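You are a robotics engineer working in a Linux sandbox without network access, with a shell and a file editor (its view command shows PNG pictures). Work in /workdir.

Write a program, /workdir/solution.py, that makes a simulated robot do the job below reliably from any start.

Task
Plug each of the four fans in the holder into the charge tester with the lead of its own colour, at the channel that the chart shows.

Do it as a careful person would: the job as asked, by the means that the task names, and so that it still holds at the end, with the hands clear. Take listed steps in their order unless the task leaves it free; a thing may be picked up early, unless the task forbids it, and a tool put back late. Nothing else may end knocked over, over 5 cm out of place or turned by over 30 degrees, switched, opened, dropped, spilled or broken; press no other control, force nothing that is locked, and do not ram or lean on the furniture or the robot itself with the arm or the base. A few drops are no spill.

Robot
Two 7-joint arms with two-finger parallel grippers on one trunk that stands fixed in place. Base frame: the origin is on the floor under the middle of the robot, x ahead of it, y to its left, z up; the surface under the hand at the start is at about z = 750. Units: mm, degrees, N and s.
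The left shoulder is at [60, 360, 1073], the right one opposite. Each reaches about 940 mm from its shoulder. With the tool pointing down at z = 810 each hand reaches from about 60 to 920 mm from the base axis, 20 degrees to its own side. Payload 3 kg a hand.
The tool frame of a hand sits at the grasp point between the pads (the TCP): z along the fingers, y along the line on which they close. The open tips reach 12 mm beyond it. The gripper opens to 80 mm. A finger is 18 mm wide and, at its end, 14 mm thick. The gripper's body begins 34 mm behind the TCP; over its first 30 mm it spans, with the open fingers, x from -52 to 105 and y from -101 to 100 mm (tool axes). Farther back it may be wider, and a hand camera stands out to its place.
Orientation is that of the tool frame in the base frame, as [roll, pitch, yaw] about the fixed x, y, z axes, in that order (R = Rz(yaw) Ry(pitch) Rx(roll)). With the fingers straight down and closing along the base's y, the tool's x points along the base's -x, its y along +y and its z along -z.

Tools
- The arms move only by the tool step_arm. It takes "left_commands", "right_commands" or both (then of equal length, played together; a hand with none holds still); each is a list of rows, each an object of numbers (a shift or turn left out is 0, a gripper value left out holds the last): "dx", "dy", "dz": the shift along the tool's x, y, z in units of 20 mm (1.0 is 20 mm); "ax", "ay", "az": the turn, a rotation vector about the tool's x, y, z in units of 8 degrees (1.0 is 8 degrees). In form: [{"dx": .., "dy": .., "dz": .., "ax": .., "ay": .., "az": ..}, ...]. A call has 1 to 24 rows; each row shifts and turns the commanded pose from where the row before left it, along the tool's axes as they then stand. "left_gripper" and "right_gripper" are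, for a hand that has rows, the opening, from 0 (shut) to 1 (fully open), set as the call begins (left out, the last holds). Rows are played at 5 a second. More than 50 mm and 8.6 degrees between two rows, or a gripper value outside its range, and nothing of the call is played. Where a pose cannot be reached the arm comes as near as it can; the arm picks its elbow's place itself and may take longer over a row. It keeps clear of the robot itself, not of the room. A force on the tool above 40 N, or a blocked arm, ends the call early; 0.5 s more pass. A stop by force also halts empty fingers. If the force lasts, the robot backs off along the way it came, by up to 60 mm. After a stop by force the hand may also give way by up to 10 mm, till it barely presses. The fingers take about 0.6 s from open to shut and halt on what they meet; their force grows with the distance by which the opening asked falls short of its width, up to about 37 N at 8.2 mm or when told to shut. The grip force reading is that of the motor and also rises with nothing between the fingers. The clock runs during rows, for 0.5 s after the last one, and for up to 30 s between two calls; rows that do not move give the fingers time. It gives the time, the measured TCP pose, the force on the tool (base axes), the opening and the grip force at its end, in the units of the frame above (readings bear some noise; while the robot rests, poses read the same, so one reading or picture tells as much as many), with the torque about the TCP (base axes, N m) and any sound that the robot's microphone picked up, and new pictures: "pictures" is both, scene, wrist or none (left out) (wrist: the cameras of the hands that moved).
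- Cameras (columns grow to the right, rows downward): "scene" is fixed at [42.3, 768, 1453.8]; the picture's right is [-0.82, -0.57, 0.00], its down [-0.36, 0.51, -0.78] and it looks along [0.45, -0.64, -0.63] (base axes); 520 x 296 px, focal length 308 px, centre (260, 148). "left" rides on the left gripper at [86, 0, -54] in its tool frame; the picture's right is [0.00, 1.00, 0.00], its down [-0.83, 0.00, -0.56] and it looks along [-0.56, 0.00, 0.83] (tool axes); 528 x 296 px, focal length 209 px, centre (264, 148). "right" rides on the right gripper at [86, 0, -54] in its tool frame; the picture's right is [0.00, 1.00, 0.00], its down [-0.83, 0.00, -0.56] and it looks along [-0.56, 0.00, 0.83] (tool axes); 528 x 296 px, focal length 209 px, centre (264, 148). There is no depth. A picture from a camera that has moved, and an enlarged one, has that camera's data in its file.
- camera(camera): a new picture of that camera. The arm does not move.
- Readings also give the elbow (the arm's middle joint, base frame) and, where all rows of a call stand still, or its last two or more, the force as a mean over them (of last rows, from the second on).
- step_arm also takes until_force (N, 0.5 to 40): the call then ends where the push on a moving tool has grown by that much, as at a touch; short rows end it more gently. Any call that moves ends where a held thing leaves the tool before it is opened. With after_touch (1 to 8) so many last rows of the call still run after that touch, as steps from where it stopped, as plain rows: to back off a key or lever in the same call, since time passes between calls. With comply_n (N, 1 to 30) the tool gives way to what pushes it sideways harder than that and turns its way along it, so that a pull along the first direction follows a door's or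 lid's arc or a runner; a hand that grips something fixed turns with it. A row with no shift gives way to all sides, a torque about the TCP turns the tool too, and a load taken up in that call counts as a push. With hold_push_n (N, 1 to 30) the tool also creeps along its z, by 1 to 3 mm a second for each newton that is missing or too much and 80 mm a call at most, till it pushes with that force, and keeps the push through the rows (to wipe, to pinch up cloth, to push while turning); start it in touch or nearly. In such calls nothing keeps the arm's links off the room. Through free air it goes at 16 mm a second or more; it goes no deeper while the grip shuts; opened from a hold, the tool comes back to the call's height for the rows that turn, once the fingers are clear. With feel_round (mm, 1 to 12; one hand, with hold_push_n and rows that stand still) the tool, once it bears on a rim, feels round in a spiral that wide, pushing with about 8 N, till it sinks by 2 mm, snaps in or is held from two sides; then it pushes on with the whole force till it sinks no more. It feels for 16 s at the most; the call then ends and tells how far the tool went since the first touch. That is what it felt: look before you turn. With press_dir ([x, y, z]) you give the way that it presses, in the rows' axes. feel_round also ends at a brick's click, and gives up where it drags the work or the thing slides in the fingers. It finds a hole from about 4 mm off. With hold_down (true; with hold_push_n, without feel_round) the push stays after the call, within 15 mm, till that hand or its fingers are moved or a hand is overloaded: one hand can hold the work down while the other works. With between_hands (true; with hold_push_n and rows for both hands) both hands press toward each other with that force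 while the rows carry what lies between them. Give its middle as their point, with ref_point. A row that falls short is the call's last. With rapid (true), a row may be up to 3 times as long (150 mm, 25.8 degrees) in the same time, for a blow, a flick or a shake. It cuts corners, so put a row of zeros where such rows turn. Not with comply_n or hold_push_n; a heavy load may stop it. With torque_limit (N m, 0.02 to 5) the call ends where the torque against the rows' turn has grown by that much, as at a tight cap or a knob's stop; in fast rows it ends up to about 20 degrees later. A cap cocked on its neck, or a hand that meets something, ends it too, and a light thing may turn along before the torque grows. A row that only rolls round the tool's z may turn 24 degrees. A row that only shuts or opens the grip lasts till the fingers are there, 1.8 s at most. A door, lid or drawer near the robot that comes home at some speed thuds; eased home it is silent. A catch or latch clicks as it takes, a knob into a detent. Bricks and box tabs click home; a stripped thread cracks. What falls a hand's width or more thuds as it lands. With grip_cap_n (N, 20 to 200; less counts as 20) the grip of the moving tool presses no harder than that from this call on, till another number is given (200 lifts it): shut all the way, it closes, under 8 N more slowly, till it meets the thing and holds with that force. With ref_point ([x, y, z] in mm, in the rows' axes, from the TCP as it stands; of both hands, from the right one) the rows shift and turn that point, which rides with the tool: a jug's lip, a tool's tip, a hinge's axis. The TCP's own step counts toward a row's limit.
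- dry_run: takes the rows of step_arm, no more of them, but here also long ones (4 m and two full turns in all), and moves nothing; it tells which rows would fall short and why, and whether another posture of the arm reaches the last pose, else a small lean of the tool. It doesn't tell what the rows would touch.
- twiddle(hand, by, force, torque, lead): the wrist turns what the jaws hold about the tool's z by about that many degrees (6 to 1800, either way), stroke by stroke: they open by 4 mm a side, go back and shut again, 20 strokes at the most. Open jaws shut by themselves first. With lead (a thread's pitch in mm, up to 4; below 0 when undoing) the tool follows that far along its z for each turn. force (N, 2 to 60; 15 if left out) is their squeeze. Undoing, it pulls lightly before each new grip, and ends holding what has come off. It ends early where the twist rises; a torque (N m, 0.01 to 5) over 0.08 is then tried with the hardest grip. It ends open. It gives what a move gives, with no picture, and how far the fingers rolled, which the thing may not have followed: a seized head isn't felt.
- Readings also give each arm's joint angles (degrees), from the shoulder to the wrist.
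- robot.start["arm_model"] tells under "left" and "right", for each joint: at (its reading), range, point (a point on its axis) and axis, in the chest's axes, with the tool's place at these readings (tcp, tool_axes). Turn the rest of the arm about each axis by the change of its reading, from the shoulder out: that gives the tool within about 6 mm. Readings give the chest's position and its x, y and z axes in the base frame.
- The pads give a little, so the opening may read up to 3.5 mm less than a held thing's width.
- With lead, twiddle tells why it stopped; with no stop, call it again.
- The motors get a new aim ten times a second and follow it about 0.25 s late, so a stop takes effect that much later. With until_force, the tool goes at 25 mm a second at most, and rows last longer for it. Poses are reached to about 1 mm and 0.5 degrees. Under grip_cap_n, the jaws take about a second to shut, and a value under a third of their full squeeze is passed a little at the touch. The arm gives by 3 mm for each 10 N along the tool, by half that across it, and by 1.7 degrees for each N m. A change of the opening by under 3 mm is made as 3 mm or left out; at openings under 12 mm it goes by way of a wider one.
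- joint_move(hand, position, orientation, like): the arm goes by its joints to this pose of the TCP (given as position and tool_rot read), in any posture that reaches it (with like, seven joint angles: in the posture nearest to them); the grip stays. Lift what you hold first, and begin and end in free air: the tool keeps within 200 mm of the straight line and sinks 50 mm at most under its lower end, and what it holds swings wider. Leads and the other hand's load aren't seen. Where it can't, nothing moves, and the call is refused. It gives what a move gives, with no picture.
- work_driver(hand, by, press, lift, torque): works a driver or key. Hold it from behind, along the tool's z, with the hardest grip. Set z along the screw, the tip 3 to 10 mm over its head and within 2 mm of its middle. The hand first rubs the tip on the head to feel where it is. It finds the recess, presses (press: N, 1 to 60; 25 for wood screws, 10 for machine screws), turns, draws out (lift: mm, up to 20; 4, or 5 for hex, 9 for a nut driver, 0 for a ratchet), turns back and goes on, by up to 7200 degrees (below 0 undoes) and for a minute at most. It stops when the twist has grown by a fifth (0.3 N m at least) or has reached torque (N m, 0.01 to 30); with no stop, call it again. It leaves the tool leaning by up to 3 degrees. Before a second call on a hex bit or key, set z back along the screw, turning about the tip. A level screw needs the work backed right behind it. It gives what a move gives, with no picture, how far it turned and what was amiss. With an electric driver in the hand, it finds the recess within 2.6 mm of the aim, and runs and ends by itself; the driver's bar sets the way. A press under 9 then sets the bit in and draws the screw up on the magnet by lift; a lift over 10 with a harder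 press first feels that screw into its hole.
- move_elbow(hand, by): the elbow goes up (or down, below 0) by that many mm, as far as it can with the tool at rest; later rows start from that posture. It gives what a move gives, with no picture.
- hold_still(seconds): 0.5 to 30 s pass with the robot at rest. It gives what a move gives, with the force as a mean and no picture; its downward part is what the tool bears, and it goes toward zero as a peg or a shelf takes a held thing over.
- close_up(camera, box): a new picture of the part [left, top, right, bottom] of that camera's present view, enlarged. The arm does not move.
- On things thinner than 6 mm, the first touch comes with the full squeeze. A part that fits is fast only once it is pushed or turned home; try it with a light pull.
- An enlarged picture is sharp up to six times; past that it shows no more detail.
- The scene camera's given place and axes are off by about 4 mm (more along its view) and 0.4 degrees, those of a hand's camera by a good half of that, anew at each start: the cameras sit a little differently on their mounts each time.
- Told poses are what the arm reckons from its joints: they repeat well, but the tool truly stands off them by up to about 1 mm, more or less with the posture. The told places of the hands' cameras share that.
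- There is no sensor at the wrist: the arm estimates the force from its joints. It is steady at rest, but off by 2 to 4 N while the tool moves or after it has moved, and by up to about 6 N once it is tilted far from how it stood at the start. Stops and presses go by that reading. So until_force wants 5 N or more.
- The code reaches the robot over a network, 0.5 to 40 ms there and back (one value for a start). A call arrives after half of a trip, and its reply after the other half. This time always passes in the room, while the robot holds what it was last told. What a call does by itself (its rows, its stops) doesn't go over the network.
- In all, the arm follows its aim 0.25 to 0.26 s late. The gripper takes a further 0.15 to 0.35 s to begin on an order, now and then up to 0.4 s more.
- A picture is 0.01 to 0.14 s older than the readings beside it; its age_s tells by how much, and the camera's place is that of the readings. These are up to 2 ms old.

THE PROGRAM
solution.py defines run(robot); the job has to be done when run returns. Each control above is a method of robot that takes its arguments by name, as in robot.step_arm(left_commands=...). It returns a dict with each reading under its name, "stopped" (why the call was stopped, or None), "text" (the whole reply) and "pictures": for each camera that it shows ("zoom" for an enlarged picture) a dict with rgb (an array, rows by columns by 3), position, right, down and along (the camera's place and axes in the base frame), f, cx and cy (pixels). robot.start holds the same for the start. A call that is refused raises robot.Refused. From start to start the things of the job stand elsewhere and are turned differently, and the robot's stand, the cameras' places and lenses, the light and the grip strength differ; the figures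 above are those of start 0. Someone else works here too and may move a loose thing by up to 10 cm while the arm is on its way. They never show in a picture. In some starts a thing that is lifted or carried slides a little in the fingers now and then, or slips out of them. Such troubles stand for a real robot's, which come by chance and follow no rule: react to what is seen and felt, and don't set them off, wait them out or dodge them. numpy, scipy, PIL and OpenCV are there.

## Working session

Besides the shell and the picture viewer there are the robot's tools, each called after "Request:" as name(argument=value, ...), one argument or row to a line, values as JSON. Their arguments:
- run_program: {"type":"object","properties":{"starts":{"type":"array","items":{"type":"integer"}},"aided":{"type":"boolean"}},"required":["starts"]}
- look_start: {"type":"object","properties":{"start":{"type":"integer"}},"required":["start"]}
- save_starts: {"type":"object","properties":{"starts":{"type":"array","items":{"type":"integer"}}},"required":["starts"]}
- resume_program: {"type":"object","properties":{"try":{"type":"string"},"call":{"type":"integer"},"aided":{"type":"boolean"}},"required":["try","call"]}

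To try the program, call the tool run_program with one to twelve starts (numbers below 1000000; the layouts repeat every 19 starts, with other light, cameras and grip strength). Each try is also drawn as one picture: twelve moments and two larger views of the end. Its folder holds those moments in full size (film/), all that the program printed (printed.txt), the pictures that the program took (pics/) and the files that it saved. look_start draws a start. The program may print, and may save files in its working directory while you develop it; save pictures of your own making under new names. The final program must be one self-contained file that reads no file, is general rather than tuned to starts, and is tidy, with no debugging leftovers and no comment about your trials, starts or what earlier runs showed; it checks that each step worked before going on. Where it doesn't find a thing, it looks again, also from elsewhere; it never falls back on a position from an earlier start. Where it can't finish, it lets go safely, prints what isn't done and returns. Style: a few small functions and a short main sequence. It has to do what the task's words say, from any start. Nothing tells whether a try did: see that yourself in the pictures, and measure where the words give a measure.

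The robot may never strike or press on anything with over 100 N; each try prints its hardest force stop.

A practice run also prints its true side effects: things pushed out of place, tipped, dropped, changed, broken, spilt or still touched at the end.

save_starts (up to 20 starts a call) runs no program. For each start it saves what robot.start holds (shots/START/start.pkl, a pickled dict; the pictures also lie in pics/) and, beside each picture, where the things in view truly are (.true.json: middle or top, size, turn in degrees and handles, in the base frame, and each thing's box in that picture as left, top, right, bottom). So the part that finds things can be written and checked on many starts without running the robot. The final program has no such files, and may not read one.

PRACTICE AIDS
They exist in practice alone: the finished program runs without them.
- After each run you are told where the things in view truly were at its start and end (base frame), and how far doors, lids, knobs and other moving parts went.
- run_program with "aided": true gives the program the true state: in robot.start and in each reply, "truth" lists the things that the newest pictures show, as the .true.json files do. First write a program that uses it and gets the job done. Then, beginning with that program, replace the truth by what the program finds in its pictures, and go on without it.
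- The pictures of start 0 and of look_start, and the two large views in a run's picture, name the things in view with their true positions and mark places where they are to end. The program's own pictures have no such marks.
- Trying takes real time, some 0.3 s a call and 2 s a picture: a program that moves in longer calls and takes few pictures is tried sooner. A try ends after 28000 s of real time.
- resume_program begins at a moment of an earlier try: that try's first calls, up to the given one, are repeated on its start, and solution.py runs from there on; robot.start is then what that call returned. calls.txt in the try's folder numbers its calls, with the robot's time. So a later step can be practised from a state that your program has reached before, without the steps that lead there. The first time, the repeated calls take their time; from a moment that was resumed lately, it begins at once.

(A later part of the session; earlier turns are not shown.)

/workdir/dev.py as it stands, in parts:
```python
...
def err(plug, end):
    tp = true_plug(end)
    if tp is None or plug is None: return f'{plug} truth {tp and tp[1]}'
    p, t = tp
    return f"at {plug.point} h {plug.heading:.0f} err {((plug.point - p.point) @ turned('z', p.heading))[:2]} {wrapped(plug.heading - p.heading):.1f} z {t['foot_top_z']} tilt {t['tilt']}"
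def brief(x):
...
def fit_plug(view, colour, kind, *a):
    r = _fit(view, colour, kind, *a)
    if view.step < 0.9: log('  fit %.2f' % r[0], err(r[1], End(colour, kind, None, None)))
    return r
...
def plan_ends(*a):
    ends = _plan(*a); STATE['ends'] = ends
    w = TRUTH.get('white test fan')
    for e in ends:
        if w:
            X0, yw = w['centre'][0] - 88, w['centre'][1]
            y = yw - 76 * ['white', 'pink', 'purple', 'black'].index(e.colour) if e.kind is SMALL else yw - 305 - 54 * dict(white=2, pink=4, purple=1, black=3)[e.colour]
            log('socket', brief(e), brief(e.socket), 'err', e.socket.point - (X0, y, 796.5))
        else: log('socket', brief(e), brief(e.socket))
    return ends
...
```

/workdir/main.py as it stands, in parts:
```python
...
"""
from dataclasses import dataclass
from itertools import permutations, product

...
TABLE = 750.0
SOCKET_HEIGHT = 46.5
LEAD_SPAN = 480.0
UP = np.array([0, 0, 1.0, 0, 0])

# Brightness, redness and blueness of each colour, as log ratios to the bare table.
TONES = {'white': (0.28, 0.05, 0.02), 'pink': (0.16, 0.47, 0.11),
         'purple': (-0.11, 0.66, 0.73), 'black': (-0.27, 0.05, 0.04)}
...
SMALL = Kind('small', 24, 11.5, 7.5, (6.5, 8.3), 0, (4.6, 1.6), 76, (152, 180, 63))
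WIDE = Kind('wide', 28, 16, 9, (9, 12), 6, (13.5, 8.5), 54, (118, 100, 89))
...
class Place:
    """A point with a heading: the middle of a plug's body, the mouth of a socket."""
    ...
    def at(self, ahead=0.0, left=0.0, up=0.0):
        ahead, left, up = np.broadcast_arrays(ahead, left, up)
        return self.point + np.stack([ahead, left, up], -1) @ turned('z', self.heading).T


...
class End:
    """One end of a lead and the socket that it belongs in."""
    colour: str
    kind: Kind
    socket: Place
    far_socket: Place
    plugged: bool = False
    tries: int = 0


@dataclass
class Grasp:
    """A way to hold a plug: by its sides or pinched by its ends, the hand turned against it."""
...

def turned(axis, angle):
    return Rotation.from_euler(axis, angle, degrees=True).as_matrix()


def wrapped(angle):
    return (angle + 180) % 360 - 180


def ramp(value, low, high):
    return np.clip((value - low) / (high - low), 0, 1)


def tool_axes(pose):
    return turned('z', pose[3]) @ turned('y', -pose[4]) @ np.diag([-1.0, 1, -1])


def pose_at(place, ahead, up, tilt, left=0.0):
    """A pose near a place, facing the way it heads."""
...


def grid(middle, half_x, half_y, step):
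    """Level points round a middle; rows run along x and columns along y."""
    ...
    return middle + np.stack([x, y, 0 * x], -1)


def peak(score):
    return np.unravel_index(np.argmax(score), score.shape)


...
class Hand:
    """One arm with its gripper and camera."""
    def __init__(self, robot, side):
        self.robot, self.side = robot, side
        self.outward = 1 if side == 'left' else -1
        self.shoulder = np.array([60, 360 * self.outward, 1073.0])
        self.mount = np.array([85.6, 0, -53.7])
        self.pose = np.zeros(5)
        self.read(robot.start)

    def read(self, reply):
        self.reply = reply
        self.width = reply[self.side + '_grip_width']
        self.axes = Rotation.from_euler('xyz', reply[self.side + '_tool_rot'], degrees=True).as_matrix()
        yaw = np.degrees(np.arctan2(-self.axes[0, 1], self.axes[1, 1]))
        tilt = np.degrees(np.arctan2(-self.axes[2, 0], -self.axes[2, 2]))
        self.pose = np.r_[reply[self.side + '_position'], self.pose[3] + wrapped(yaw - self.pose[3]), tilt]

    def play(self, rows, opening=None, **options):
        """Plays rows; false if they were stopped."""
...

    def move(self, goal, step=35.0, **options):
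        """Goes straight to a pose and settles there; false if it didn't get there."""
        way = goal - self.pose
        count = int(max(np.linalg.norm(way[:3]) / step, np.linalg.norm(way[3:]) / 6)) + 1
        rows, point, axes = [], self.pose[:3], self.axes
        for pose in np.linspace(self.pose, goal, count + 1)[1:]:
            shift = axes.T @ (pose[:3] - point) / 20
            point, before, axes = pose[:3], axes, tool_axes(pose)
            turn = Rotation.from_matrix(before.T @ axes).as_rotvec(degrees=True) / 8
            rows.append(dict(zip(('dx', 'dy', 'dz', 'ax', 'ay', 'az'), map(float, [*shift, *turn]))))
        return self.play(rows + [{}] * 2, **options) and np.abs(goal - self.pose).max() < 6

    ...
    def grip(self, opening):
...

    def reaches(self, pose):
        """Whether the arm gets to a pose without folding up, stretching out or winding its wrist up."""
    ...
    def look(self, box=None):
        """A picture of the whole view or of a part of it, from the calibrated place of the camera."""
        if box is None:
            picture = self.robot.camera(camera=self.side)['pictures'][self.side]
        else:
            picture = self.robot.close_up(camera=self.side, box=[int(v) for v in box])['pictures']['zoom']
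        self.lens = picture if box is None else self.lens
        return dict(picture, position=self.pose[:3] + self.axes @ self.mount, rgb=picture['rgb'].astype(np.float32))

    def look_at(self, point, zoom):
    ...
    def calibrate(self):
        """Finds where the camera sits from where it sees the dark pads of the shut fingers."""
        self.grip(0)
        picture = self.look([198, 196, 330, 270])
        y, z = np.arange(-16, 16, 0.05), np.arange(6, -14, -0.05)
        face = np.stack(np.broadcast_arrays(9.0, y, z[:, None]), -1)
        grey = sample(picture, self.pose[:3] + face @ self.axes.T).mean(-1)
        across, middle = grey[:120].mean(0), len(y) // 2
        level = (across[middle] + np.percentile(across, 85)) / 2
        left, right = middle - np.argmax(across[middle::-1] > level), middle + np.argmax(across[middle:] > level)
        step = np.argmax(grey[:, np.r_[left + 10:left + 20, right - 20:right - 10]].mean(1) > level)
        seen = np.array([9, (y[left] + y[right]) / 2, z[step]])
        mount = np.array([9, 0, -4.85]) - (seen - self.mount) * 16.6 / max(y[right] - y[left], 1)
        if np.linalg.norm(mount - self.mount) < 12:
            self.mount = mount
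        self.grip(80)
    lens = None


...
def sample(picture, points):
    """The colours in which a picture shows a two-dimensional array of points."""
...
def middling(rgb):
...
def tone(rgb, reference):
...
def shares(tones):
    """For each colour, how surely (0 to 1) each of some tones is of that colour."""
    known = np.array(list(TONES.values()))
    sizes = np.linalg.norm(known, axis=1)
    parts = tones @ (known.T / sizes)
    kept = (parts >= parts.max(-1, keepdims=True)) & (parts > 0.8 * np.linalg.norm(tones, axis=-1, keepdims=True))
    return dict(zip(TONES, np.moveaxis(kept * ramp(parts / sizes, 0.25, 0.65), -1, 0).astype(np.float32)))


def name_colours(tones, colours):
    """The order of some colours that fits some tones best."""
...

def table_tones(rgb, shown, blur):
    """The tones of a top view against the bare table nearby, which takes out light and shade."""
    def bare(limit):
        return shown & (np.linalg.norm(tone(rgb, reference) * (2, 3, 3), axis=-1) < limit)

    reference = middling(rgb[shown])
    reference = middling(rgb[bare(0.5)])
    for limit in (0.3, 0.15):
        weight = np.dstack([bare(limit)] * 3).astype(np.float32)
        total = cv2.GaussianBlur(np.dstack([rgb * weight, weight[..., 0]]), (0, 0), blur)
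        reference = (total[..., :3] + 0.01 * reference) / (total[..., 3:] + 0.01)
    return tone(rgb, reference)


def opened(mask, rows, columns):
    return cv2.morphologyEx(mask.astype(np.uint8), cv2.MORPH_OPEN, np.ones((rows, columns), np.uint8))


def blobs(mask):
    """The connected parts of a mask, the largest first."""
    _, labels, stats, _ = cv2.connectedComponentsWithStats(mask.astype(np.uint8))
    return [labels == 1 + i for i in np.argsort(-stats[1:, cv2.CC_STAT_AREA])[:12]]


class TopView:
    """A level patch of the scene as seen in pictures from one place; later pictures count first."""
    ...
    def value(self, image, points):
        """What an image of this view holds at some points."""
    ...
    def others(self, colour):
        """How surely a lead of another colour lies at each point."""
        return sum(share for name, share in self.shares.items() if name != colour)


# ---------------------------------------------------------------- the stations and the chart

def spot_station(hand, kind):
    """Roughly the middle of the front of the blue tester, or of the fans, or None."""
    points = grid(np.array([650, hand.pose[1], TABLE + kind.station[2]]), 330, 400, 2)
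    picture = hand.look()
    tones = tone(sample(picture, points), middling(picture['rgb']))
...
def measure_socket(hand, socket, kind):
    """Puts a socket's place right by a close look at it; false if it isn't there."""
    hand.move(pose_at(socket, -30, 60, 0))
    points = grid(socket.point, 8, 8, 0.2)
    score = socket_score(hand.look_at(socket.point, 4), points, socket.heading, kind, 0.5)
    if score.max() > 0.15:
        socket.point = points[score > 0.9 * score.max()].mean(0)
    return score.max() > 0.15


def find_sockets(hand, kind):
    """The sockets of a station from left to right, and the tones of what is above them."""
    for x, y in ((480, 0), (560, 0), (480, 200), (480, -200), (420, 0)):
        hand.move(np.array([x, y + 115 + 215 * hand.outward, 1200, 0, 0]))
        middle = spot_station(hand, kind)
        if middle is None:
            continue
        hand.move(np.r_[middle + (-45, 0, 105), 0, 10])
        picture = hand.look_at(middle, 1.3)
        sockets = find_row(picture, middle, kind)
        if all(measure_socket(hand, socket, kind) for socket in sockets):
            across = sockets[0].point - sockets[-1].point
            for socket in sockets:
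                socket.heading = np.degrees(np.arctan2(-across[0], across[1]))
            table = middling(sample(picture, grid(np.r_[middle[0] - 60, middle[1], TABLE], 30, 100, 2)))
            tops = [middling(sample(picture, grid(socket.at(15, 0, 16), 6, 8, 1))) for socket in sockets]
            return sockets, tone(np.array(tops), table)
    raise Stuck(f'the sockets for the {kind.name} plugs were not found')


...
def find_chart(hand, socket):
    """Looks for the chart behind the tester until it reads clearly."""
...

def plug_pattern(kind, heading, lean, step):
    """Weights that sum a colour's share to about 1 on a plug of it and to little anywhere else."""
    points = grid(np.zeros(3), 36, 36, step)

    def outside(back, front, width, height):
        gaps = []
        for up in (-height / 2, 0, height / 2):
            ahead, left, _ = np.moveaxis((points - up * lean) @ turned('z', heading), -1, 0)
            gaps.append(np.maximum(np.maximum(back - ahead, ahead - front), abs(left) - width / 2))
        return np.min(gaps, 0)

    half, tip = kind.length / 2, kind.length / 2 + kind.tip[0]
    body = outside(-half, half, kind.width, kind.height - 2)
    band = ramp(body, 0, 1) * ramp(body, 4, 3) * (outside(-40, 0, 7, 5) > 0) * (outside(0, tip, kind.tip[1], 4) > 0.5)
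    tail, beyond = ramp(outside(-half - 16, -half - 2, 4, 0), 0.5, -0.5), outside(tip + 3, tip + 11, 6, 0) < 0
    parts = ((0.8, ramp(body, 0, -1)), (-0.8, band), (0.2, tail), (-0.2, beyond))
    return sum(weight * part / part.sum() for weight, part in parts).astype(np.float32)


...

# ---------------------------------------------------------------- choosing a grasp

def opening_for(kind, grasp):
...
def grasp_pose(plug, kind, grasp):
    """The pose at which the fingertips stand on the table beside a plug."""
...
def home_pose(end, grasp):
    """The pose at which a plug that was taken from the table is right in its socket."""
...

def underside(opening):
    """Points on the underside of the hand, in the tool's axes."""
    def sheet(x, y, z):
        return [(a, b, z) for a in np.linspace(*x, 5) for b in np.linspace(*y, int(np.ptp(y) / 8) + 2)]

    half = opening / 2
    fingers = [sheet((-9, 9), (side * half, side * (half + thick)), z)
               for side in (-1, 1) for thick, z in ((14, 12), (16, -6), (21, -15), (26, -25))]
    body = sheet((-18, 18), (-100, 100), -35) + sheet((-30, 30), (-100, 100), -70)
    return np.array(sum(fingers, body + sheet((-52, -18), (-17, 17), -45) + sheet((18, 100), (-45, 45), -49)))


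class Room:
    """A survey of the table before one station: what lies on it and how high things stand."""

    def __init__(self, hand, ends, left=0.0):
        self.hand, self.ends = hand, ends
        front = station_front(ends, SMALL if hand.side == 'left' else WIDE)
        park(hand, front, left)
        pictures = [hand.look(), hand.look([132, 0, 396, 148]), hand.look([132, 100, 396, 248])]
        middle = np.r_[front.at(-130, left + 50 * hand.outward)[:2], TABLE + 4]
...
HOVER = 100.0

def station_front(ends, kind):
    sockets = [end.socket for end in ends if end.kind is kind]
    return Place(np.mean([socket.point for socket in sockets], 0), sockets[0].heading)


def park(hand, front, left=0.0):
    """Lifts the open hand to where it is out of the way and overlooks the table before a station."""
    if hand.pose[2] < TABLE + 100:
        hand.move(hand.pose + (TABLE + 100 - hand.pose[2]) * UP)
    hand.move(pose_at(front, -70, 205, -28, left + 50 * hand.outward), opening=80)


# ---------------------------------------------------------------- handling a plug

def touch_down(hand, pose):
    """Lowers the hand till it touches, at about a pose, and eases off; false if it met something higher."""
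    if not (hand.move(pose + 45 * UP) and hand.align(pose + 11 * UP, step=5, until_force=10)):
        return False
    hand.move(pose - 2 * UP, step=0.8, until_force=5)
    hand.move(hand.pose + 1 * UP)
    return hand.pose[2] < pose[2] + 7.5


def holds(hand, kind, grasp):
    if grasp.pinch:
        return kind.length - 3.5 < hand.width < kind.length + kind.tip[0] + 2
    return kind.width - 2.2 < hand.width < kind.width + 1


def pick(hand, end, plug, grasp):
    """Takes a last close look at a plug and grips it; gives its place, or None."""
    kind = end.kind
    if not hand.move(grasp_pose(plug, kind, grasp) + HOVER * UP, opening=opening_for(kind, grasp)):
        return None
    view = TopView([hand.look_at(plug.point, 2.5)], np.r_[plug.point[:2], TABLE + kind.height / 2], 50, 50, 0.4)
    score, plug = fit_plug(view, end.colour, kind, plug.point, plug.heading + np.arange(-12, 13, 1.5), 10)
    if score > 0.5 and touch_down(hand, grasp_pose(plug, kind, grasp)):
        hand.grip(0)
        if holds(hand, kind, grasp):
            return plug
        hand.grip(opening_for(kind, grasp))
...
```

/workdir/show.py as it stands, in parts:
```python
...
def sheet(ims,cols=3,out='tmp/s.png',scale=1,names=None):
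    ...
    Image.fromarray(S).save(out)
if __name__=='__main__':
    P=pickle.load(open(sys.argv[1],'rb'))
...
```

```bash
cd /workdir; cat > t2.py <<'EOF'
import pickle,numpy as np,cv2,main as M
from show import sheet
np.set_printoptions(precision=2,suppress=True,linewidth=200)
P=pickle.load(open('runs/018_start0/P.pkl','rb'))
ims=[]
for key,name,kind in (('40l','purple',M.SMALL),('146l','white',M.SMALL),('212l','pink',M.SMALL),('278r','purple',M.WIDE),('258r','black',M.WIDE),('320r','pink',M.WIDE)):
    p=dict(P[key]);p['rgb']=p['rgb'].astype(np.float32);t=p['truth'][f'{kind.name} {name} plug'];h=M.wrapped(t['yaw']+90)
    pl=M.Place(M.Place(np.array(t['centre']),h).at(-kind.tip[0]/2),h)
    v=M.TopView([p],np.r_[pl.point[:2],750+kind.height/2],50,50,.4)
    print(key,h,np.array([M.fit_plug(v,name,kind,pl.point,[h+d],4)[0] for d in range(-6,7)]), p['pose'], np.degrees(np.arctan2(*p['right'][1::-1])))
    a,l=np.mgrid[30:-30:-.2,30:-30:-.2]
    im=M.sample(p,M.Place(np.r_[pl.point[:2],750+kind.height-1],h).at(a,l)).astype(np.uint8).copy()
    cv2.line(im,(150,0),(150,300),(255,255,0),1); ims.append(im)
    ims.append((255*v.value(v.shares[name],pl.at(a,l))).astype(np.uint8))
sheet(ims,4)
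EOF
python3 t2.py
```

```text
40l 88.0 [0.84 0.86 0.88 0.89 0.9  0.89 0.89 0.88 0.87 0.86 0.84 0.82 0.8 ] [ 458.6  372.9  863.3 -184.2  -15. ] -94.10602823727126
146l 98.0 [0.93 0.95 0.95 0.96 0.95 0.95 0.94 0.93 0.91 0.9  0.88 0.86 0.83] [405.9  311.1  864.4    6.17 -15.2 ] 96.24022350551905
212l 89.0 [0.91 0.93 0.94 0.95 0.95 0.95 0.94 0.93 0.92 0.89 0.87 0.85 0.82] [393.7 490.8 862.1  85.8  -0.3] 175.8768269451488
278r -85.0 [0.87 0.9  0.92 0.94 0.95 0.96 0.96 0.95 0.94 0.92 0.9  0.88 0.86] [426.    -6.3  863.3    3.82 -15.3 ] 93.89334841534401
258r -88.0 [0.68 0.69 0.71 0.73 0.74 0.75 0.75 0.75 0.75 0.74 0.74 0.72 0.71] [ 381.6  -136.    862.9    85.87   -5.8 ] 175.92867042607668
320r -100.0 [0.76 0.79 0.81 0.82 0.83 0.83 0.82 0.81 0.8  0.78 0.76 0.74 0.71] [388.6  -29.1  864.   -11.97 -15.4 ] 78.08891595947269
```

View /workdir/tmp/s.png

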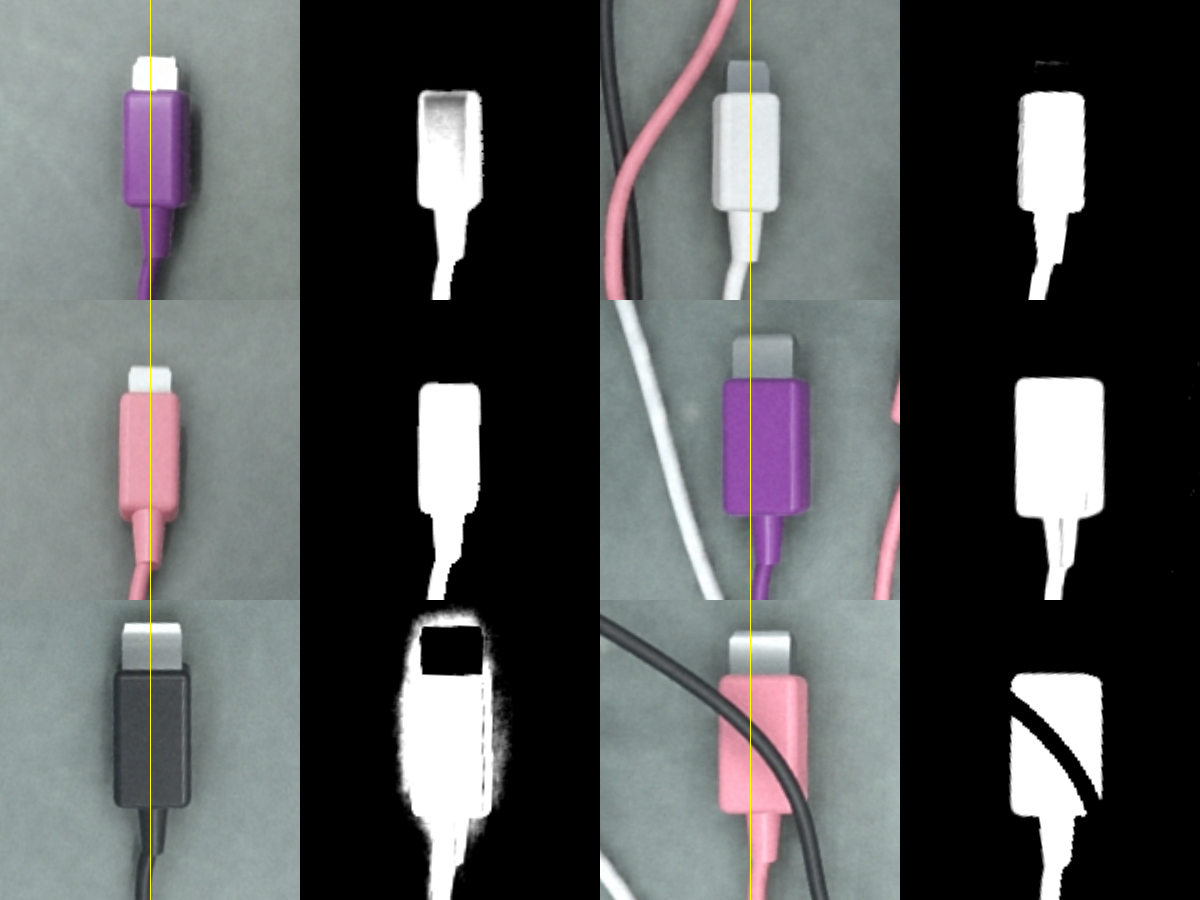

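```bash
cd /workdir; cp main.py tmp/main_v1.py; python3 - <<'EOF'
s=open('main.py').read()
def rep(a,b,cnt=1):
    global s
    assert s.count(a)>=1,a
    s=s.replace(a,b) if cnt==0 else s.replace(a,b,cnt)
def between(a,b,new):
    global s
    i=s.index(a); j=s.index(b,i) if b else len(s)
    s=s[:i]+new+s[j:]
rep('from dataclasses import dataclass\nfrom itertools import permutations, product','from dataclasses import dataclass, field\nfrom functools import lru_cache\nfrom itertools import permutations')
rep('LEAD_SPAN = 480.0\n','LEAD_SPAN = 480.0\nHOVER = 100.0\n')
rep('''    plugged: bool = False
    tries: int = 0
''','''    plugged: bool = False
    tries: int = 0    # to plug it in
    moves: int = 0    # to lay it elsewhere
    decoys: list = field(default_factory=list)    # places where something else looked like it
''')
rep('''def turned(axis, angle):
    return Rotation.from_euler(axis, angle, degrees=True).as_matrix()
''','''def turned(angle):
    """The rotation about the vertical."""
    cos, sin = np.cos(np.radians(angle)), np.sin(np.radians(angle))
    return np.array([[cos, -sin, 0], [sin, cos, 0], [0, 0, 1]])
''')
rep("turned('z', ","turned(",0)
rep('''    return turned(pose[3]) @ turned('y', -pose[4]) @ np.diag([-1.0, 1, -1])''',
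'''    cos, sin = np.cos(np.radians(pose[4])), np.sin(np.radians(pose[4]))
    return turned(pose[3]) @ np.array([[-cos, 0, sin], [0, 1, 0], [-sin, 0, -cos]])''')
rep('''        return self.point + np.stack([ahead, left, up], -1) @ turned(self.heading).T
''','''        return self.point + np.stack([ahead, left, up], -1) @ turned(self.heading).T

    def offsets(self, points):
        """How far ahead and to the left of this place some points are."""
        return np.moveaxis((points - self.point) @ turned(self.heading), -1, 0)[:2]
''')
rep("def move(self, goal, step=35.0","def move(self, goal, step=45.0")
rep("np.linalg.norm(way[3:]) / 6))","np.linalg.norm(way[3:]) / 8))")
rep("        self.lens = picture if box is None else self.lens\n","")
rep("        self.grip(80)\n    lens = None\n",'''
    def stow(self):
        """Takes the hand up and out of the other one's way."""
        self.rise()
        self.move(np.array([480, 460 * self.outward, 1120, 0, 0]), opening=80)

    def rise(self):
        if self.pose[2] < TABLE + HOVER:
            self.move(self.pose + (TABLE + HOVER + 20 - self.pose[2]) * UP)
''')
rep("kept * ramp(parts / sizes, 0.25, 0.65)","kept * ramp(parts / sizes, 0.33, 0.68)")
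between('def table_tones','def opened','''def table_tones(rgb, shown, blur):
    """The tones of a top view against the bare table nearby, which takes out light and shade."""
    def bare(limit):
        return shown & (np.linalg.norm(tone(rgb, reference) * (2, 3, 3), axis=-1) < limit)

    def smooth(image):
        small = cv2.resize(image, None, fx=0.25, fy=0.25, interpolation=cv2.INTER_AREA)
        return cv2.resize(cv2.GaussianBlur(small, (0, 0), blur / 4), image.shape[1::-1])

    rows, columns = (slice(size // 4, 3 * size // 4) for size in shown.shape)
    reference = middling(rgb[rows, columns])
    for limit in (0.4, 0.3, 0.15):
        weight = bare(limit).astype(np.float32)[..., None]
        total = smooth(np.dstack([rgb * weight, weight]))
        reference = (total[..., :3] + 0.01 * reference) / (total[..., 3:] + 0.01)
    return tone(rgb, reference)


''')
rep('''def blobs(mask):''','''def grown(mask, size):
    return cv2.dilate(mask.astype(np.uint8), np.ones((size, size), np.uint8)) > 0


def blobs(mask):''')
rep('''        return sum(share for name, share in self.shares.items() if name != colour)
''','''        return sum(share for name, share in self.shares.items() if name != colour)

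    def cables_over(self, colour):
        """Where a thin cable of another colour may hide this one."""
        size = round(7 / self.step)
        thin = [share - cv2.morphologyEx(share, cv2.MORPH_OPEN, np.ones((size, size), np.uint8))
                for name, share in self.shares.items() if name != colour]
        return sum(thin)
''')
rep("hand.move(pose_at(socket, -30, 60, 0))","hand.align(pose_at(socket, -30, 60, 0))")
rep("hand.move(np.array([x, y + 115 + 215 * hand.outward, 1200, 0, 0]))","hand.move(np.array([x, y + 115 + 215 * hand.outward, 1200, 0, 0]), opening=80)")
between('def plug_pattern','# ---------------------------------------------------------------- choosing a grasp','''@lru_cache(maxsize=None)
def plug_pattern(kind, heading, lean, step):
    """Weights that sum a colour's share to about 1 on a plug of it and to little anywhere else."""
    points = grid(np.zeros(3), 36, 36, step)
    levels = [Place(up * np.r_[lean, 0], heading).offsets(points) for up in (-1, 0, 1)]

    def outside(back, front, width, levels=levels):
        return np.min([np.maximum(np.maximum(back - ahead, ahead - front), abs(left) - width / 2)
                       for ahead, left in levels], 0)

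    half, tip = kind.length / 2, kind.length / 2 + kind.tip[0]
    body = outside(-half, half, kind.width)
    band = ramp(body, 0, 1) * ramp(body, 4, 3) * (outside(-40, 0, 7) > 0) * (outside(0, tip, kind.tip[1]) > 0.5)
    tail = ramp(outside(-half - 11, -half - 2, 4, levels[1:2]), 0.5, -0.5)
    beyond = outside(tip + 3, tip + 11, 6, levels[1:2]) < 0
    parts = ((0.8, ramp(body, 0, -1)), (-0.8, band), (0.2, tail), (-0.2, beyond))
    return sum(weight * part / part.sum() for weight, part in parts).astype(np.float32)


def plug_scores(view, colour, kind, points, headings, lean=(0, 0)):
    """How well a plug fits at each heading and each point of a grid, but for its rim of 36 mm."""
    own, hidden = view.value(view.shares[colour], points), view.value(view.cables_over(colour), points)
    patterns = [plug_pattern(kind, heading, lean, round(points[1, 0, 0] - points[0, 0, 0], 1)) for heading in headings]
    return np.array([cv2.matchTemplate(own, pattern, cv2.TM_CCORR) +
                     0.6 * cv2.matchTemplate(hidden, np.maximum(pattern, 0), cv2.TM_CCORR) for pattern in patterns])


def fit_plug(view, colour, kind, plug, turns, reach):
    """The score and place of the plug that fits a view best, near a guess."""
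    near = np.r_[plug.point[:2], view.points[0, 0, 2]]
    lean = (kind.height / 2 - 1) * (near - view.camera)[:2] / (view.camera - near)[2]
    headings = wrapped(round(plug.heading) + turns)
    scores = plug_scores(view, colour, kind, grid(near, 36 + reach, 36 + reach, view.step), headings, tuple(lean.round(1)))
    best, row, column = peak(scores)
    return scores.max(), Place(grid(near, reach, reach, view.step)[row, column], headings[best])


def find_plug(view, end, allowed):
    """Where the plug of an end lies in the allowed part of a view, or None."""
    headings, points = np.arange(-180, 180, 15), view.points[::2, ::2]
    scores = plug_scores(view, end.colour, end.kind, points, headings)
    points = points[18:-18, 18:-18]
    best, fits = scores.max(0) * view.value(allowed, points), []
    for decoy in end.decoys:
        best[np.linalg.norm(points - decoy, axis=-1) < 12] = 0
    while best.max() > 0.3 and len(fits) < 3:
        row, column = peak(best)
        guess = Place(points[row, column], headings[scores[:, row, column].argmax()])
        best[np.linalg.norm(points - guess.point, axis=-1) < 25] = 0
        (own, plug), (rival, _) = (fit_plug(view, end.colour, kind, guess, np.arange(-12, 13, 4), 4)
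                                   for kind in (end.kind, WIDE if end.kind is SMALL else SMALL))
        fits.append((own - 2 * max(rival - own, 0), plug))
    score, plug = max(fits, key=lambda fit: fit[0], default=(0, None))
    return plug if score > 0.45 else None


''')
rep('def underside(opening):','@lru_cache(maxsize=None)\ndef underside(opening):')
between('class Room:',None,'''def station_front(ends, kind):
    sockets = [end.socket for end in ends if end.kind is kind]
    return Place(np.mean([socket.point for socket in sockets], 0), sockets[0].heading)


class Room:
    """A survey of the table before one station: what lies on it and how high things stand."""

    def __init__(self, hand, ends, kind, left=0.0):
        self.hand, self.ends = hand, ends
        front, left = station_front(ends, kind), left + 50 * hand.outward
        hand.rise()
        hand.align(pose_at(front, -80, 205, -28, left), opening=0)
        pictures = [hand.look(), hand.look([104, 30, 424, 210])]
        self.view = TopView(pictures, np.r_[front.at(-130, left)[:2], TABLE + 4], 220, 340, 1)
        self.heights = np.zeros(self.view.shown.shape)
        for kind in (SMALL, WIDE):
            half, depth, height = kind.station
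            self.raise_box(self.heights, station_front(ends, kind), -4, depth, half + 4, height)
        self.add_bulky_things()

    def raise_box(self, heights, place, back, front, half, height):
        ahead, left = place.offsets(self.view.points)
        np.maximum(heights, height * ((ahead > back) & (ahead < front) & (abs(left) < half)), out=heights)

    def add_bulky_things(self):
        """Finds the table's outline, and counts whatever is broad and stands on it as in the way."""
        outline = np.zeros(self.heights.shape, np.uint8)
        bare = opened(self.view.shown & ~self.view.covered, 5, 5)
        for part in blobs(grown(bare, 13))[:1]:
            cv2.fillConvexPoly(outline, cv2.convexHull(cv2.findNonZero(bare * part)), 1)
        bulky = opened(self.view.covered & (outline > 0) & ~grown(self.heights > 0, 41), 27, 27)
        self.table = (outline > 0) & (self.heights == 0) & ~grown(bulky, 25)
        self.heights = np.maximum(self.heights, 100.0 * bulky)

    def with_plugs(self, ends):
        """The heights of things when some ends are in their sockets."""
        heights = self.heights.copy()
        for end in ends:
            self.raise_box(heights, end.socket, -end.kind.length - 20, 0, end.kind.width / 2 + 4, SOCKET_HEIGHT + 5)
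        return heights.astype(np.float32)

    def admits(self, pose, opening, heights):
        """Whether the hand can come down to a pose."""
        points = pose[:3] + underside(opening) @ tool_axes(pose).T
        below = self.view.value(heights, points)[0]
        return not np.any((below > 0) & (points[:, 2] < TABLE + below + 2)) and \\
            self.hand.reaches(pose) and self.hand.reaches(pose + HOVER * UP)

    def clutter(self, plug, end, grasp):
        """How much of other leads lies on a plug or where the fingers go, in square cm."""
        half = opening_for(end.kind, grasp) / 2 + 12
        ahead, left = (half, 9) if grasp.pinch else (11, half)
        points = plug.at(*np.mgrid[-ahead:ahead, -left:left])
        return self.view.value(self.view.others(end.colour), points).sum() / 100

    def grasp_for(self, plug, end, heights, pinch):
        """The handiest possible grasp of one sort on a plug, or None."""
        if pinch:
            turns = sorted((-90, 90, -270, 270), key=lambda turn: abs(plug.heading + turn))
            ways = [(turn, tilt) for turn in turns for tilt in (-15, 15, -25, 25, -35)]
        else:
            ways = [(turn, -tilt if turn else tilt) for tilt in (end.kind.tilt, 15, 25) for turn in (0, -180, 180)]
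        for turn, tilt in ways:
            grasp = Grasp(pinch, turn, tilt)
            if self.admits(grasp_pose(plug, end.kind, grasp), opening_for(end.kind, grasp), heights) and \\
                    (pinch or self.hand.reaches(home_pose(end, grasp) - np.array([60, 0, -25, 0, 0]))):
                return grasp
        return None

    def overlap(self, points, earlier):
        """How far some points are inside the stretch that the lead of an end will cover once it is in."""
        return np.maximum(40 - self.hand.outward * earlier.socket.offsets(points)[1], 0)

    def free_spot(self, end, plugs):
        """A clear place to lay a plug, from which it can be taken by its sides when its turn comes."""
        view, plug = self.view, plugs[end]
        busy = np.maximum(view.others(end.colour), ~self.table).astype(np.float32)
        points = view.points[::8, ::8].reshape(-1, 3)
        cost = view.value(1500 * cv2.blur(busy, (48, 48)) + 800 * cv2.GaussianBlur(busy, (0, 0), 8), points)[0]
        cost += np.linalg.norm(points - plug.point, axis=-1) + np.maximum(-plug.offsets(points)[0], 0)
        cost += 2 * np.maximum(330 - np.linalg.norm((points - self.hand.shoulder)[:, :2], axis=-1), 0)
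        earlier = list(plugs)[:list(plugs).index(end)]
        if earlier:
            cost += 3 * self.overlap(points, earlier[-1].__class__ and earlier[-1]) + 3 * self.overlap(points, earlier[-1]).clip(0, 15)
        anchor = plug.at(-300)
        for other in plugs.values():
            if other is not plug:
                cost += 4 * np.maximum(35 - distance_to_lines(other.point, anchor, points), 0)
        cost[np.linalg.norm(points - end.far_socket.point, axis=-1) > LEAD_SPAN] += 1000
        heights = self.with_plugs(e for e in self.ends if e.plugged or e in earlier)
        for point in points[np.argsort(cost)[:1200]]:
            heading = plug.heading + np.degrees(np.arctan2(*Place(anchor, plug.heading).offsets(point)[::-1])) / 2
            if all(self.grasp_for(Place(point + (slip, 0, 0), heading), end, heights, False) for slip in (12, -6)):
                return Place(point, heading)
        return plug


# ---------------------------------------------------------------- handling a plug

def touch_down(hand, pose):
    """Lowers the hand till it touches, at about a pose, and eases off; false if it met something higher."""
    if not (hand.move(pose + 40 * UP) and hand.align(pose + 10 * UP, step=5, until_force=10)):
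        return False
    hand.move(pose - 2 * UP, step=0.8, until_force=5)
    hand.move(hand.pose + 1 * UP)
    return hand.pose[2] < pose[2] + 7.5


def holds(hand, kind, grasp):
    if grasp.pinch:
        return kind.length - 3.5 < hand.width < kind.length + kind.tip[0] + 2
    return kind.width - 2.2 < hand.width < kind.width + 1


def pick(hand, end, guess, grasp):
    """Takes a last close look at a plug and grips it; gives its place, or None."""
    kind = end.kind
    if not hand.move(grasp_pose(guess, kind, grasp) + HOVER * UP, opening=opening_for(kind, grasp)):
        return None
    view = TopView([hand.look_at(guess.point, 2.5)], np.r_[guess.point[:2], TABLE + kind.height / 2], 50, 50, 0.5)
    score, plug = fit_plug(view, end.colour, kind, guess, np.arange(-12, 13, 2), 12)
    if score < 0.5:
        end.decoys.append(guess.point)
    elif touch_down(hand, grasp_pose(plug, kind, grasp)):
        hand.grip(0)
        if holds(hand, kind, grasp):
            return plug
        hand.grip(opening_for(kind, grasp))
    return None


def lay(hand, end, spot, grasp):
    """Carries the plug in the hand to a spot and lets go of it there."""
    for tilt in (grasp.tilt, grasp.tilt / 2, 0, -grasp.tilt):
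        pose = grasp_pose(spot, end.kind, Grasp(grasp.pinch, grasp.turn, tilt))
        if hand.reaches(pose + 40 * UP):
            break
    hand.move(np.r_[hand.pose[:2], max(hand.pose[2], pose[2] + 40), hand.pose[3:]], step=15)
    hand.move(np.r_[pose[:2], hand.pose[2], pose[3:]], step=15)
    touch_down(hand, pose)
    hand.grip(opening_for(end.kind, grasp))


def insert(hand, end, plug, grasp):
    """Carries the plug in the hand to its socket and pushes it in; true if it snapped home."""
    kind, inward = end.kind, np.r_[turned(end.socket.heading)[:, 0], 0, 0]
    home = home_pose(end, grasp) + (hand.pose[2] - grasp_pose(plug, kind, grasp)[2]) * UP
    if not (hand.move(hand.pose + 65 * UP, step=15) and hand.move(home - 40 * inward + 22 * UP, step=20)):
        return False
    for spiral in (4, 7):
        if not (holds(hand, kind, grasp) and hand.move(home - 25 * inward, step=10)):
            return False
        hand.align(home - (kind.tip[0] + 3.5) * inward, step=4, until_force=12)
        hand.sounds.clear()
        hand.move(home + 5 * inward, step=1, until_force=15)
        press = dict(hold_push_n=24, press_dir=(hand.axes.T @ inward[:3]).tolist())
        if 'snap' not in hand.sounds:
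            hand.play([{}] * 3, feel_round=spiral, **press)
        if 'snap' not in hand.sounds:
            hand.play([{}] * 8, **press)
        if 'snap' in hand.sounds:
            return True
        hand.move(hand.pose - 15 * inward, step=5)
    return False


def next_move(room, plugs):
    """What is best done next: an end, the grasp for it and whether it is only to be laid elsewhere."""
    options, first = [], next(iter(plugs), None)
    now = room.with_plugs(end for end in room.ends if end.plugged)
    then = room.with_plugs(end for end in room.ends if end.plugged or end is first)
    for rank, (end, plug) in enumerate(plugs.items()):
        in_the_way = end is not first and end.moves < 2 and (
            room.overlap(plug.point, first) > 0 or not any(room.grasp_for(plug, end, then, p) for p in (False, True)))
        for pinch in (False, True):
            grasp = room.grasp_for(plug, end, now, pinch)
            if grasp:
                clutter = room.clutter(plug, end, grasp)
                options.append(((-5 if in_the_way else 3 * rank + 1) + 1.5 * (clutter + end.moves), end, grasp, True))
                if not pinch:
                    options.append((3 * rank + 1.5 * clutter + 2 * end.tries, end, grasp, False))
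    return min(options, key=lambda option: option[0])[1:] if options else None


def plug_in(hand, kind, ends):
    """Plugs in the loose ends of one kind, those nearest the other station first."""
    mine = sorted((end for end in ends if end.kind is kind), key=lambda end: end.socket.point[1] * hand.outward)
    for _ in range(20):
        loose = [end for end in mine if not end.plugged]
        if not loose:
            break
        for left in (0, -120, 120):
            room = Room(hand, ends, kind, left)
            plugs = {end: plug for end in loose if (plug := find_plug(room.view, end, room.table))}
            move = next_move(room, plugs)
            if move:
                break
        else:
            break
        end, grasp, relocate = move
        end.moves += relocate
        end.tries += not relocate
        plug = pick(hand, end, plugs[end], grasp)
        if plug is None:
            continue
        if not relocate and insert(hand, end, plug, grasp):
            end.plugged = True
            hand.grip(opening_for(kind, grasp))
        elif holds(hand, kind, grasp):
            lay(hand, end, room.free_spot(end, plugs), grasp)
    hand.stow()


def plan_ends(left, right):
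    """Finds the sockets and reads the chart; gives the eight ends of the four leads."""
    left.stow()
    channels, _ = find_sockets(right, WIDE)
    chart = find_chart(right, channels[0])
    right.stow()
    fans, tones = find_sockets(left, SMALL)
    ends = []
    for colour, fan in zip(name_colours(tones, TONES), fans):
        channel = channels[chart[colour] - 1]
        ends += [End(colour, SMALL, fan, channel), End(colour, WIDE, channel, fan)]
    return ends


def run(robot):
    left, right = Hand(robot, 'left'), Hand(robot, 'right')
    left.calibrate()
    right.calibrate()
    ends = plan_ends(left, right)
    plug_in(left, SMALL, ends)
    plug_in(right, WIDE, ends)
    for end in ends:
        if not end.plugged:
            print(f'Not done: the {end.kind.name} {end.colour} plug is not in its socket.')
''')
rep("3 * self.overlap(points, earlier[-1].__class__ and earlier[-1]) + 3 * self.overlap(points, earlier[-1]).clip(0, 15)","4 * self.overlap(points, earlier[-1], 60)")
rep("def overlap(self, points, earlier):","def overlap(self, points, earlier, margin):")
rep("np.maximum(40 - self.hand.outward","np.maximum(margin - self.hand.outward")
rep("room.overlap(plug.point, first) > 0","room.overlap(plug.point, first, 35) > 0")
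rep('''def peak(score):''','''def distance_to_lines(point, start, ends):
    """How far a point is from the stretches between a start and each of some ends."""
    ways = ends - start
    share = np.clip(ways @ (point - start) / (np.square(ways).sum(-1) + 1), 0, 1)
    return np.linalg.norm(start + share[:, None] * ways - point, axis=-1)


def peak(score):''')
rep("        self.pose = np.zeros(5)\n","        self.pose, self.sounds = np.zeros(5), set()\n")
rep("        self.reply = reply\n","        self.reply = reply\n        self.sounds |= {sound for sound in ('snap', 'pop') if sound in reply.get('text', '').partition('heard:')[2]}\n")
open('main.py','w').write(s)
EOF
sed -i "s/turned('z', p.heading)/turned(p.heading)/" dev.py
cat > t3.py <<'EOF'
import pickle,glob,time,sys,numpy as np,cv2,main as M
from show import sheet
np.set_printoptions(precision=1,suppress=True,linewidth=200)
def fl(p): return dict(p,rgb=p['rgb'].astype(np.float32))
COL=['white','pink','purple','black']
def mkends(T):
    X0=T['white test fan']['centre'][0]-88;yw=T['white test fan']['centre'][1];ends=[]
    for i,c in enumerate(COL):
        f=M.Place(np.array([X0,yw-76*i,796.5]),0);ch=M.Place(np.array([X0,yw-305-54*dict(white=2,pink=4,purple=1,black=3)[c],796.5]),0)
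        ends+=[M.End(c,M.SMALL,f,ch),M.End(c,M.WIDE,ch,f)]
    return ends
class H(M.Hand):
    def __init__(s,side,pics): s.side=side;s.outward=1 if side=='left' else -1;s.shoulder=np.array([60,360*s.outward,1073.]);s.pics=list(pics)
    def rise(s):pass
    def align(s,*a,**k):pass
    def look(s,box=None): return fl(s.pics.pop(0))
def tp(T,e):
    t=T[f'{e.kind.name} {e.colour} plug'];h=M.wrapped(t['yaw']+90);return M.Place(M.Place(np.array(t['centre'],float),h).at(-e.kind.tip[0]/2),h)
if __name__=='__main__':
  log=[];_f=M.fit_plug
  def f(*a):
    r=_f(*a);log.append(round(float(r[0]),2));return r
  M.fit_plug=f
  for d in sorted(glob.glob('runs/01[06]_*')):
    P=pickle.load(open(d+'/P.pkl','rb'))
    if 'L2' not in P: continue
    T=pickle.load(open(d+'/T.pkl','rb'));ends=mkends(T)
    for k,kind,side in (('L',M.SMALL,'left'),('R',M.WIDE,'right')):
        t=time.process_time();room=M.Room(H(side,[P[k+'2']]*2),ends,kind);t1=time.process_time();out=[]
        for e in ends:
            if e.kind is kind:
                log.clear();p=M.find_plug(room.view,e,room.table);q=tp(T,e)
                ok=p and np.linalg.norm((p.point-q.point)[:2])<6 and abs(M.wrapped(p.heading-q.heading))<9
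                out.append(('' if ok else 'BAD ')+str(log[:4]).replace(' ',''))
        print(d[-9:],k,'%.1f %.1f'%(t1-t,time.process_time()-t1),*out)
EOF
python3 t3.py
```

```text
10_start1 L 1.0 1.7 [0.95,0.8,0.55,0.45] [0.96,0.81,0.59,0.5] [0.75,0.57,0.43,0.35] [0.9,0.8,0.61,0.48]
10_start1 R 0.4 1.7 BAD [0.81,0.57,0.6,0.59] [0.96,0.67,0.49,0.59] [0.92,0.7,0.38,0.44] [0.87,0.61,0.65,0.62]
0_start10 L 0.6 1.6 [0.97,0.76,0.51,0.4] [0.97,0.81,0.52,0.43] [0.88,0.68,0.39,0.32] [0.95,0.77,0.75,0.61]
0_start10 R 0.4 1.6 [0.97,0.61,0.47,0.55] [0.98,0.65,0.48,0.59] [0.87,0.76,0.31,0.38] [0.95,0.66,0.45,0.55]
0_start12 L 0.4 1.7 [0.95,0.76,0.5,0.42] [0.69,0.58,0.48,0.39] [0.82,0.64,0.35,0.29] [0.95,0.79,0.66,0.54]
0_start12 R 0.4 1.6 [0.97,0.65,0.38,0.45] [0.95,0.65,0.43,0.52] [0.9,0.77,0.33,0.38] [0.89,0.65,0.49,0.58]
0_start13 L 0.4 1.6 [0.95,0.81,0.45,0.36] [0.96,0.81,0.55,0.49] [0.85,0.59,0.31,0.25] [0.85,0.85,0.61,0.49]
0_start13 R 0.5 1.6 [0.97,0.6,0.43,0.52] BAD [0.97,0.67,0.48,0.59] [0.88,0.67,0.52,0.43] [0.93,0.62,0.45,0.61]
10_start2 L 0.3 1.6 [0.98,0.8,0.51,0.42] [0.88,0.84,0.58,0.49] [0.83,0.57,0.32,0.27] BAD [0.66,0.5,0.69,0.61]
10_start2 R 0.4 1.5 [0.98,0.61,0.35,0.43] [0.96,0.69,0.44,0.54] [0.87,0.7,0.27,0.31] [0.89,0.62,0.61,0.6]
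10_start3 L 0.4 1.6 [0.97,0.79,0.48,0.43] [0.91,0.74,0.56,0.47] [0.89,0.63,0.54,0.44] [0.93,0.78,0.58,0.48]
10_start3 R 0.5 1.5 [0.95,0.71,0.54,0.54] [0.95,0.65,0.42,0.52] [0.93,0.69,0.37,0.46] [0.77,0.61,0.46,0.5]
10_start4 L 0.5 1.6 [0.98,0.79,0.49,0.4] [0.95,0.77,0.5,0.42] [0.89,0.62,0.37,0.32] [0.71,0.58,0.9,0.79]
10_start4 R 0.4 1.6 [0.97,0.66,0.42,0.47] [0.94,0.75,0.55,0.59] [0.88,0.71,0.28,0.37] [0.65,0.69,0.73,0.62]
10_start7 L 0.3 1.6 [0.98,0.77,0.48,0.4] [0.96,0.79,0.56,0.45] [0.86,0.6,0.43,0.35] [0.89,0.81,0.61,0.51]
10_start7 R 0.4 1.7 [0.96,0.7,0.37,0.45] [0.96,0.66,0.49,0.59] [0.92,0.71,0.37,0.45] [0.88,0.6,0.53,0.63]
16_start0 L 0.4 1.6 [0.98,0.76,0.69,0.8] [0.93,0.77,0.61,0.49] [0.85,0.59,0.44,0.34] [0.91,0.8,0.6,0.5]
16_start0 R 0.3 1.6 [0.96,0.69,0.39,0.47] [0.94,0.64,0.44,0.51] [0.89,0.7,0.31,0.38] [0.89,0.61,0.62,0.75]
6_start14 L 0.4 1.6 [0.97,0.72,0.67,0.88] [0.95,0.75,0.51,0.45] [0.94,0.77,0.53,0.44] [0.96,0.76,0.52,0.44]
6_start14 R 0.4 1.5 [0.98,0.61,0.45,0.44] [0.92,0.8,0.42,0.51] [0.9,0.68,0.24,0.3] [0.81,0.62,0.6,0.59]
6_start15 L 0.4 1.6 [0.96,0.78,0.67,0.84] [0.95,0.79,0.56,0.46] [0.82,0.56,0.31,0.25] [0.89,0.82,0.65,0.5]
6_start15 R 0.3 1.4 [0.97,0.61,0.41,0.5] [0.95,0.71,0.44,0.55] [0.87,0.78] BAD [0.79,0.6,0.65,0.72]
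6_start18 L 0.4 1.6 [0.91,0.76,0.68,0.89] [0.94,0.8,0.6,0.51] [0.82,0.56,0.44,0.35] [0.9,0.77,0.69,0.56]
6_start18 R 0.4 1.6 [0.95,0.71,0.39,0.48] [0.96,0.64,0.46,0.56] [0.93,0.68,0.31,0.41] [0.86,0.61,0.59,0.63]
16_start5 L 0.4 1.5 [0.99,0.76,0.65,0.79] [0.96,0.77,0.54,0.48] [0.92,0.66,0.4,0.35] [0.91,0.81,0.57,0.55]
16_start5 R 0.4 1.6 [0.95,0.68,0.39,0.47] [0.92,0.8,0.4,0.48] [0.93,0.7,0.32,0.37] [0.83,0.64,0.48,0.52]
16_start8 L 0.4 1.6 [0.98,0.8,0.51,0.45] [0.95,0.82,0.55,0.45] [0.95,0.68,0.42,0.39] BAD [0.59,0.5,0.68,0.73]
16_start8 R 0.4 1.6 [0.96,0.67,0.42,0.49] [0.96,0.65,0.48,0.54] [0.92,0.75,0.35,0.41] [0.83,0.62,0.55,0.61]
16_start9 L 0.4 1.6 [0.98,0.75,0.66,0.86] [0.97,0.79,0.55,0.49] [0.92,0.69,0.33,0.26] [0.94,0.79,0.57,0.55]
16_start9 R 0.4 1.3 [0.97,0.62,0.39,0.47] [0.9,0.79,0.51,0.56] [0.88,0.73] [0.83,0.62,0.59,0.58]
```

```bash
cd /workdir; cat > t4.py <<'EOF'
from t3 import *
ims=[];names=[]
for d,k,c in [a.split(',') for a in sys.argv[1:]]:
    d='runs/'+d;P=pickle.load(open(d+'/P.pkl','rb'));T=pickle.load(open(d+'/T.pkl','rb'));ends=mkends(T)
    kind,side=(M.SMALL,'left') if k=='L' else (M.WIDE,'right')
    room=M.Room(H(side,[P[k+'2']]*2),ends,kind);e=[e for e in ends if e.kind is kind and e.colour==c][0]
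    p=M.find_plug(room.view,e,room.table);q=tp(T,e);print(d,p,q)
    for r in (q,p or q):
        g=M.grid(r.point,50,50,.5)[::-1,::-1]
        ims+=[M.sample(fl(P[k+'2']),g).astype(np.uint8),(255*np.dstack([room.view.value(room.view.shares[c],g)]*2+[room.view.value(room.view.others(c),g)])).astype(np.uint8)]
sheet(ims,4)
EOF
python3 t4.py 010_start1,R,white 010_start13,R,pink 010_start2,L,black 016_start15,R,black 016_start8,L,black 010_start4,R,black
```

```text
runs/010_start1 Place(point=array([ 402., -105.,  754.]), heading=np.int64(86)) Place(point=array([ 403.8, -101.6,  754. ]), heading=-100.0)
runs/010_start13 Place(point=array([ 342., -298.,  754.]), heading=np.int64(-94)) Place(point=array([ 348.2, -298.5,  754. ]), heading=-92.0)
runs/010_start2 Place(point=array([432., 336., 754.]), heading=np.int64(90)) Place(point=array([429.3, 346.8, 754. ]), heading=95.0)
runs/016_start15 Place(point=array([ 324., -202.,  754.]), heading=np.int64(-101)) Place(point=array([ 320.5, -207.5,  754. ]), heading=-97.0)
runs/016_start8 Place(point=array([542.,  25., 754.]), heading=np.int64(15)) Place(point=array([277.6, 346.8, 754. ]), heading=100.0)
runs/010_start4 Place(point=array([ 297., -203.,  754.]), heading=np.int64(-86)) Place(point=array([ 292.8, -202.5,  754. ]), heading=-88.0)
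```

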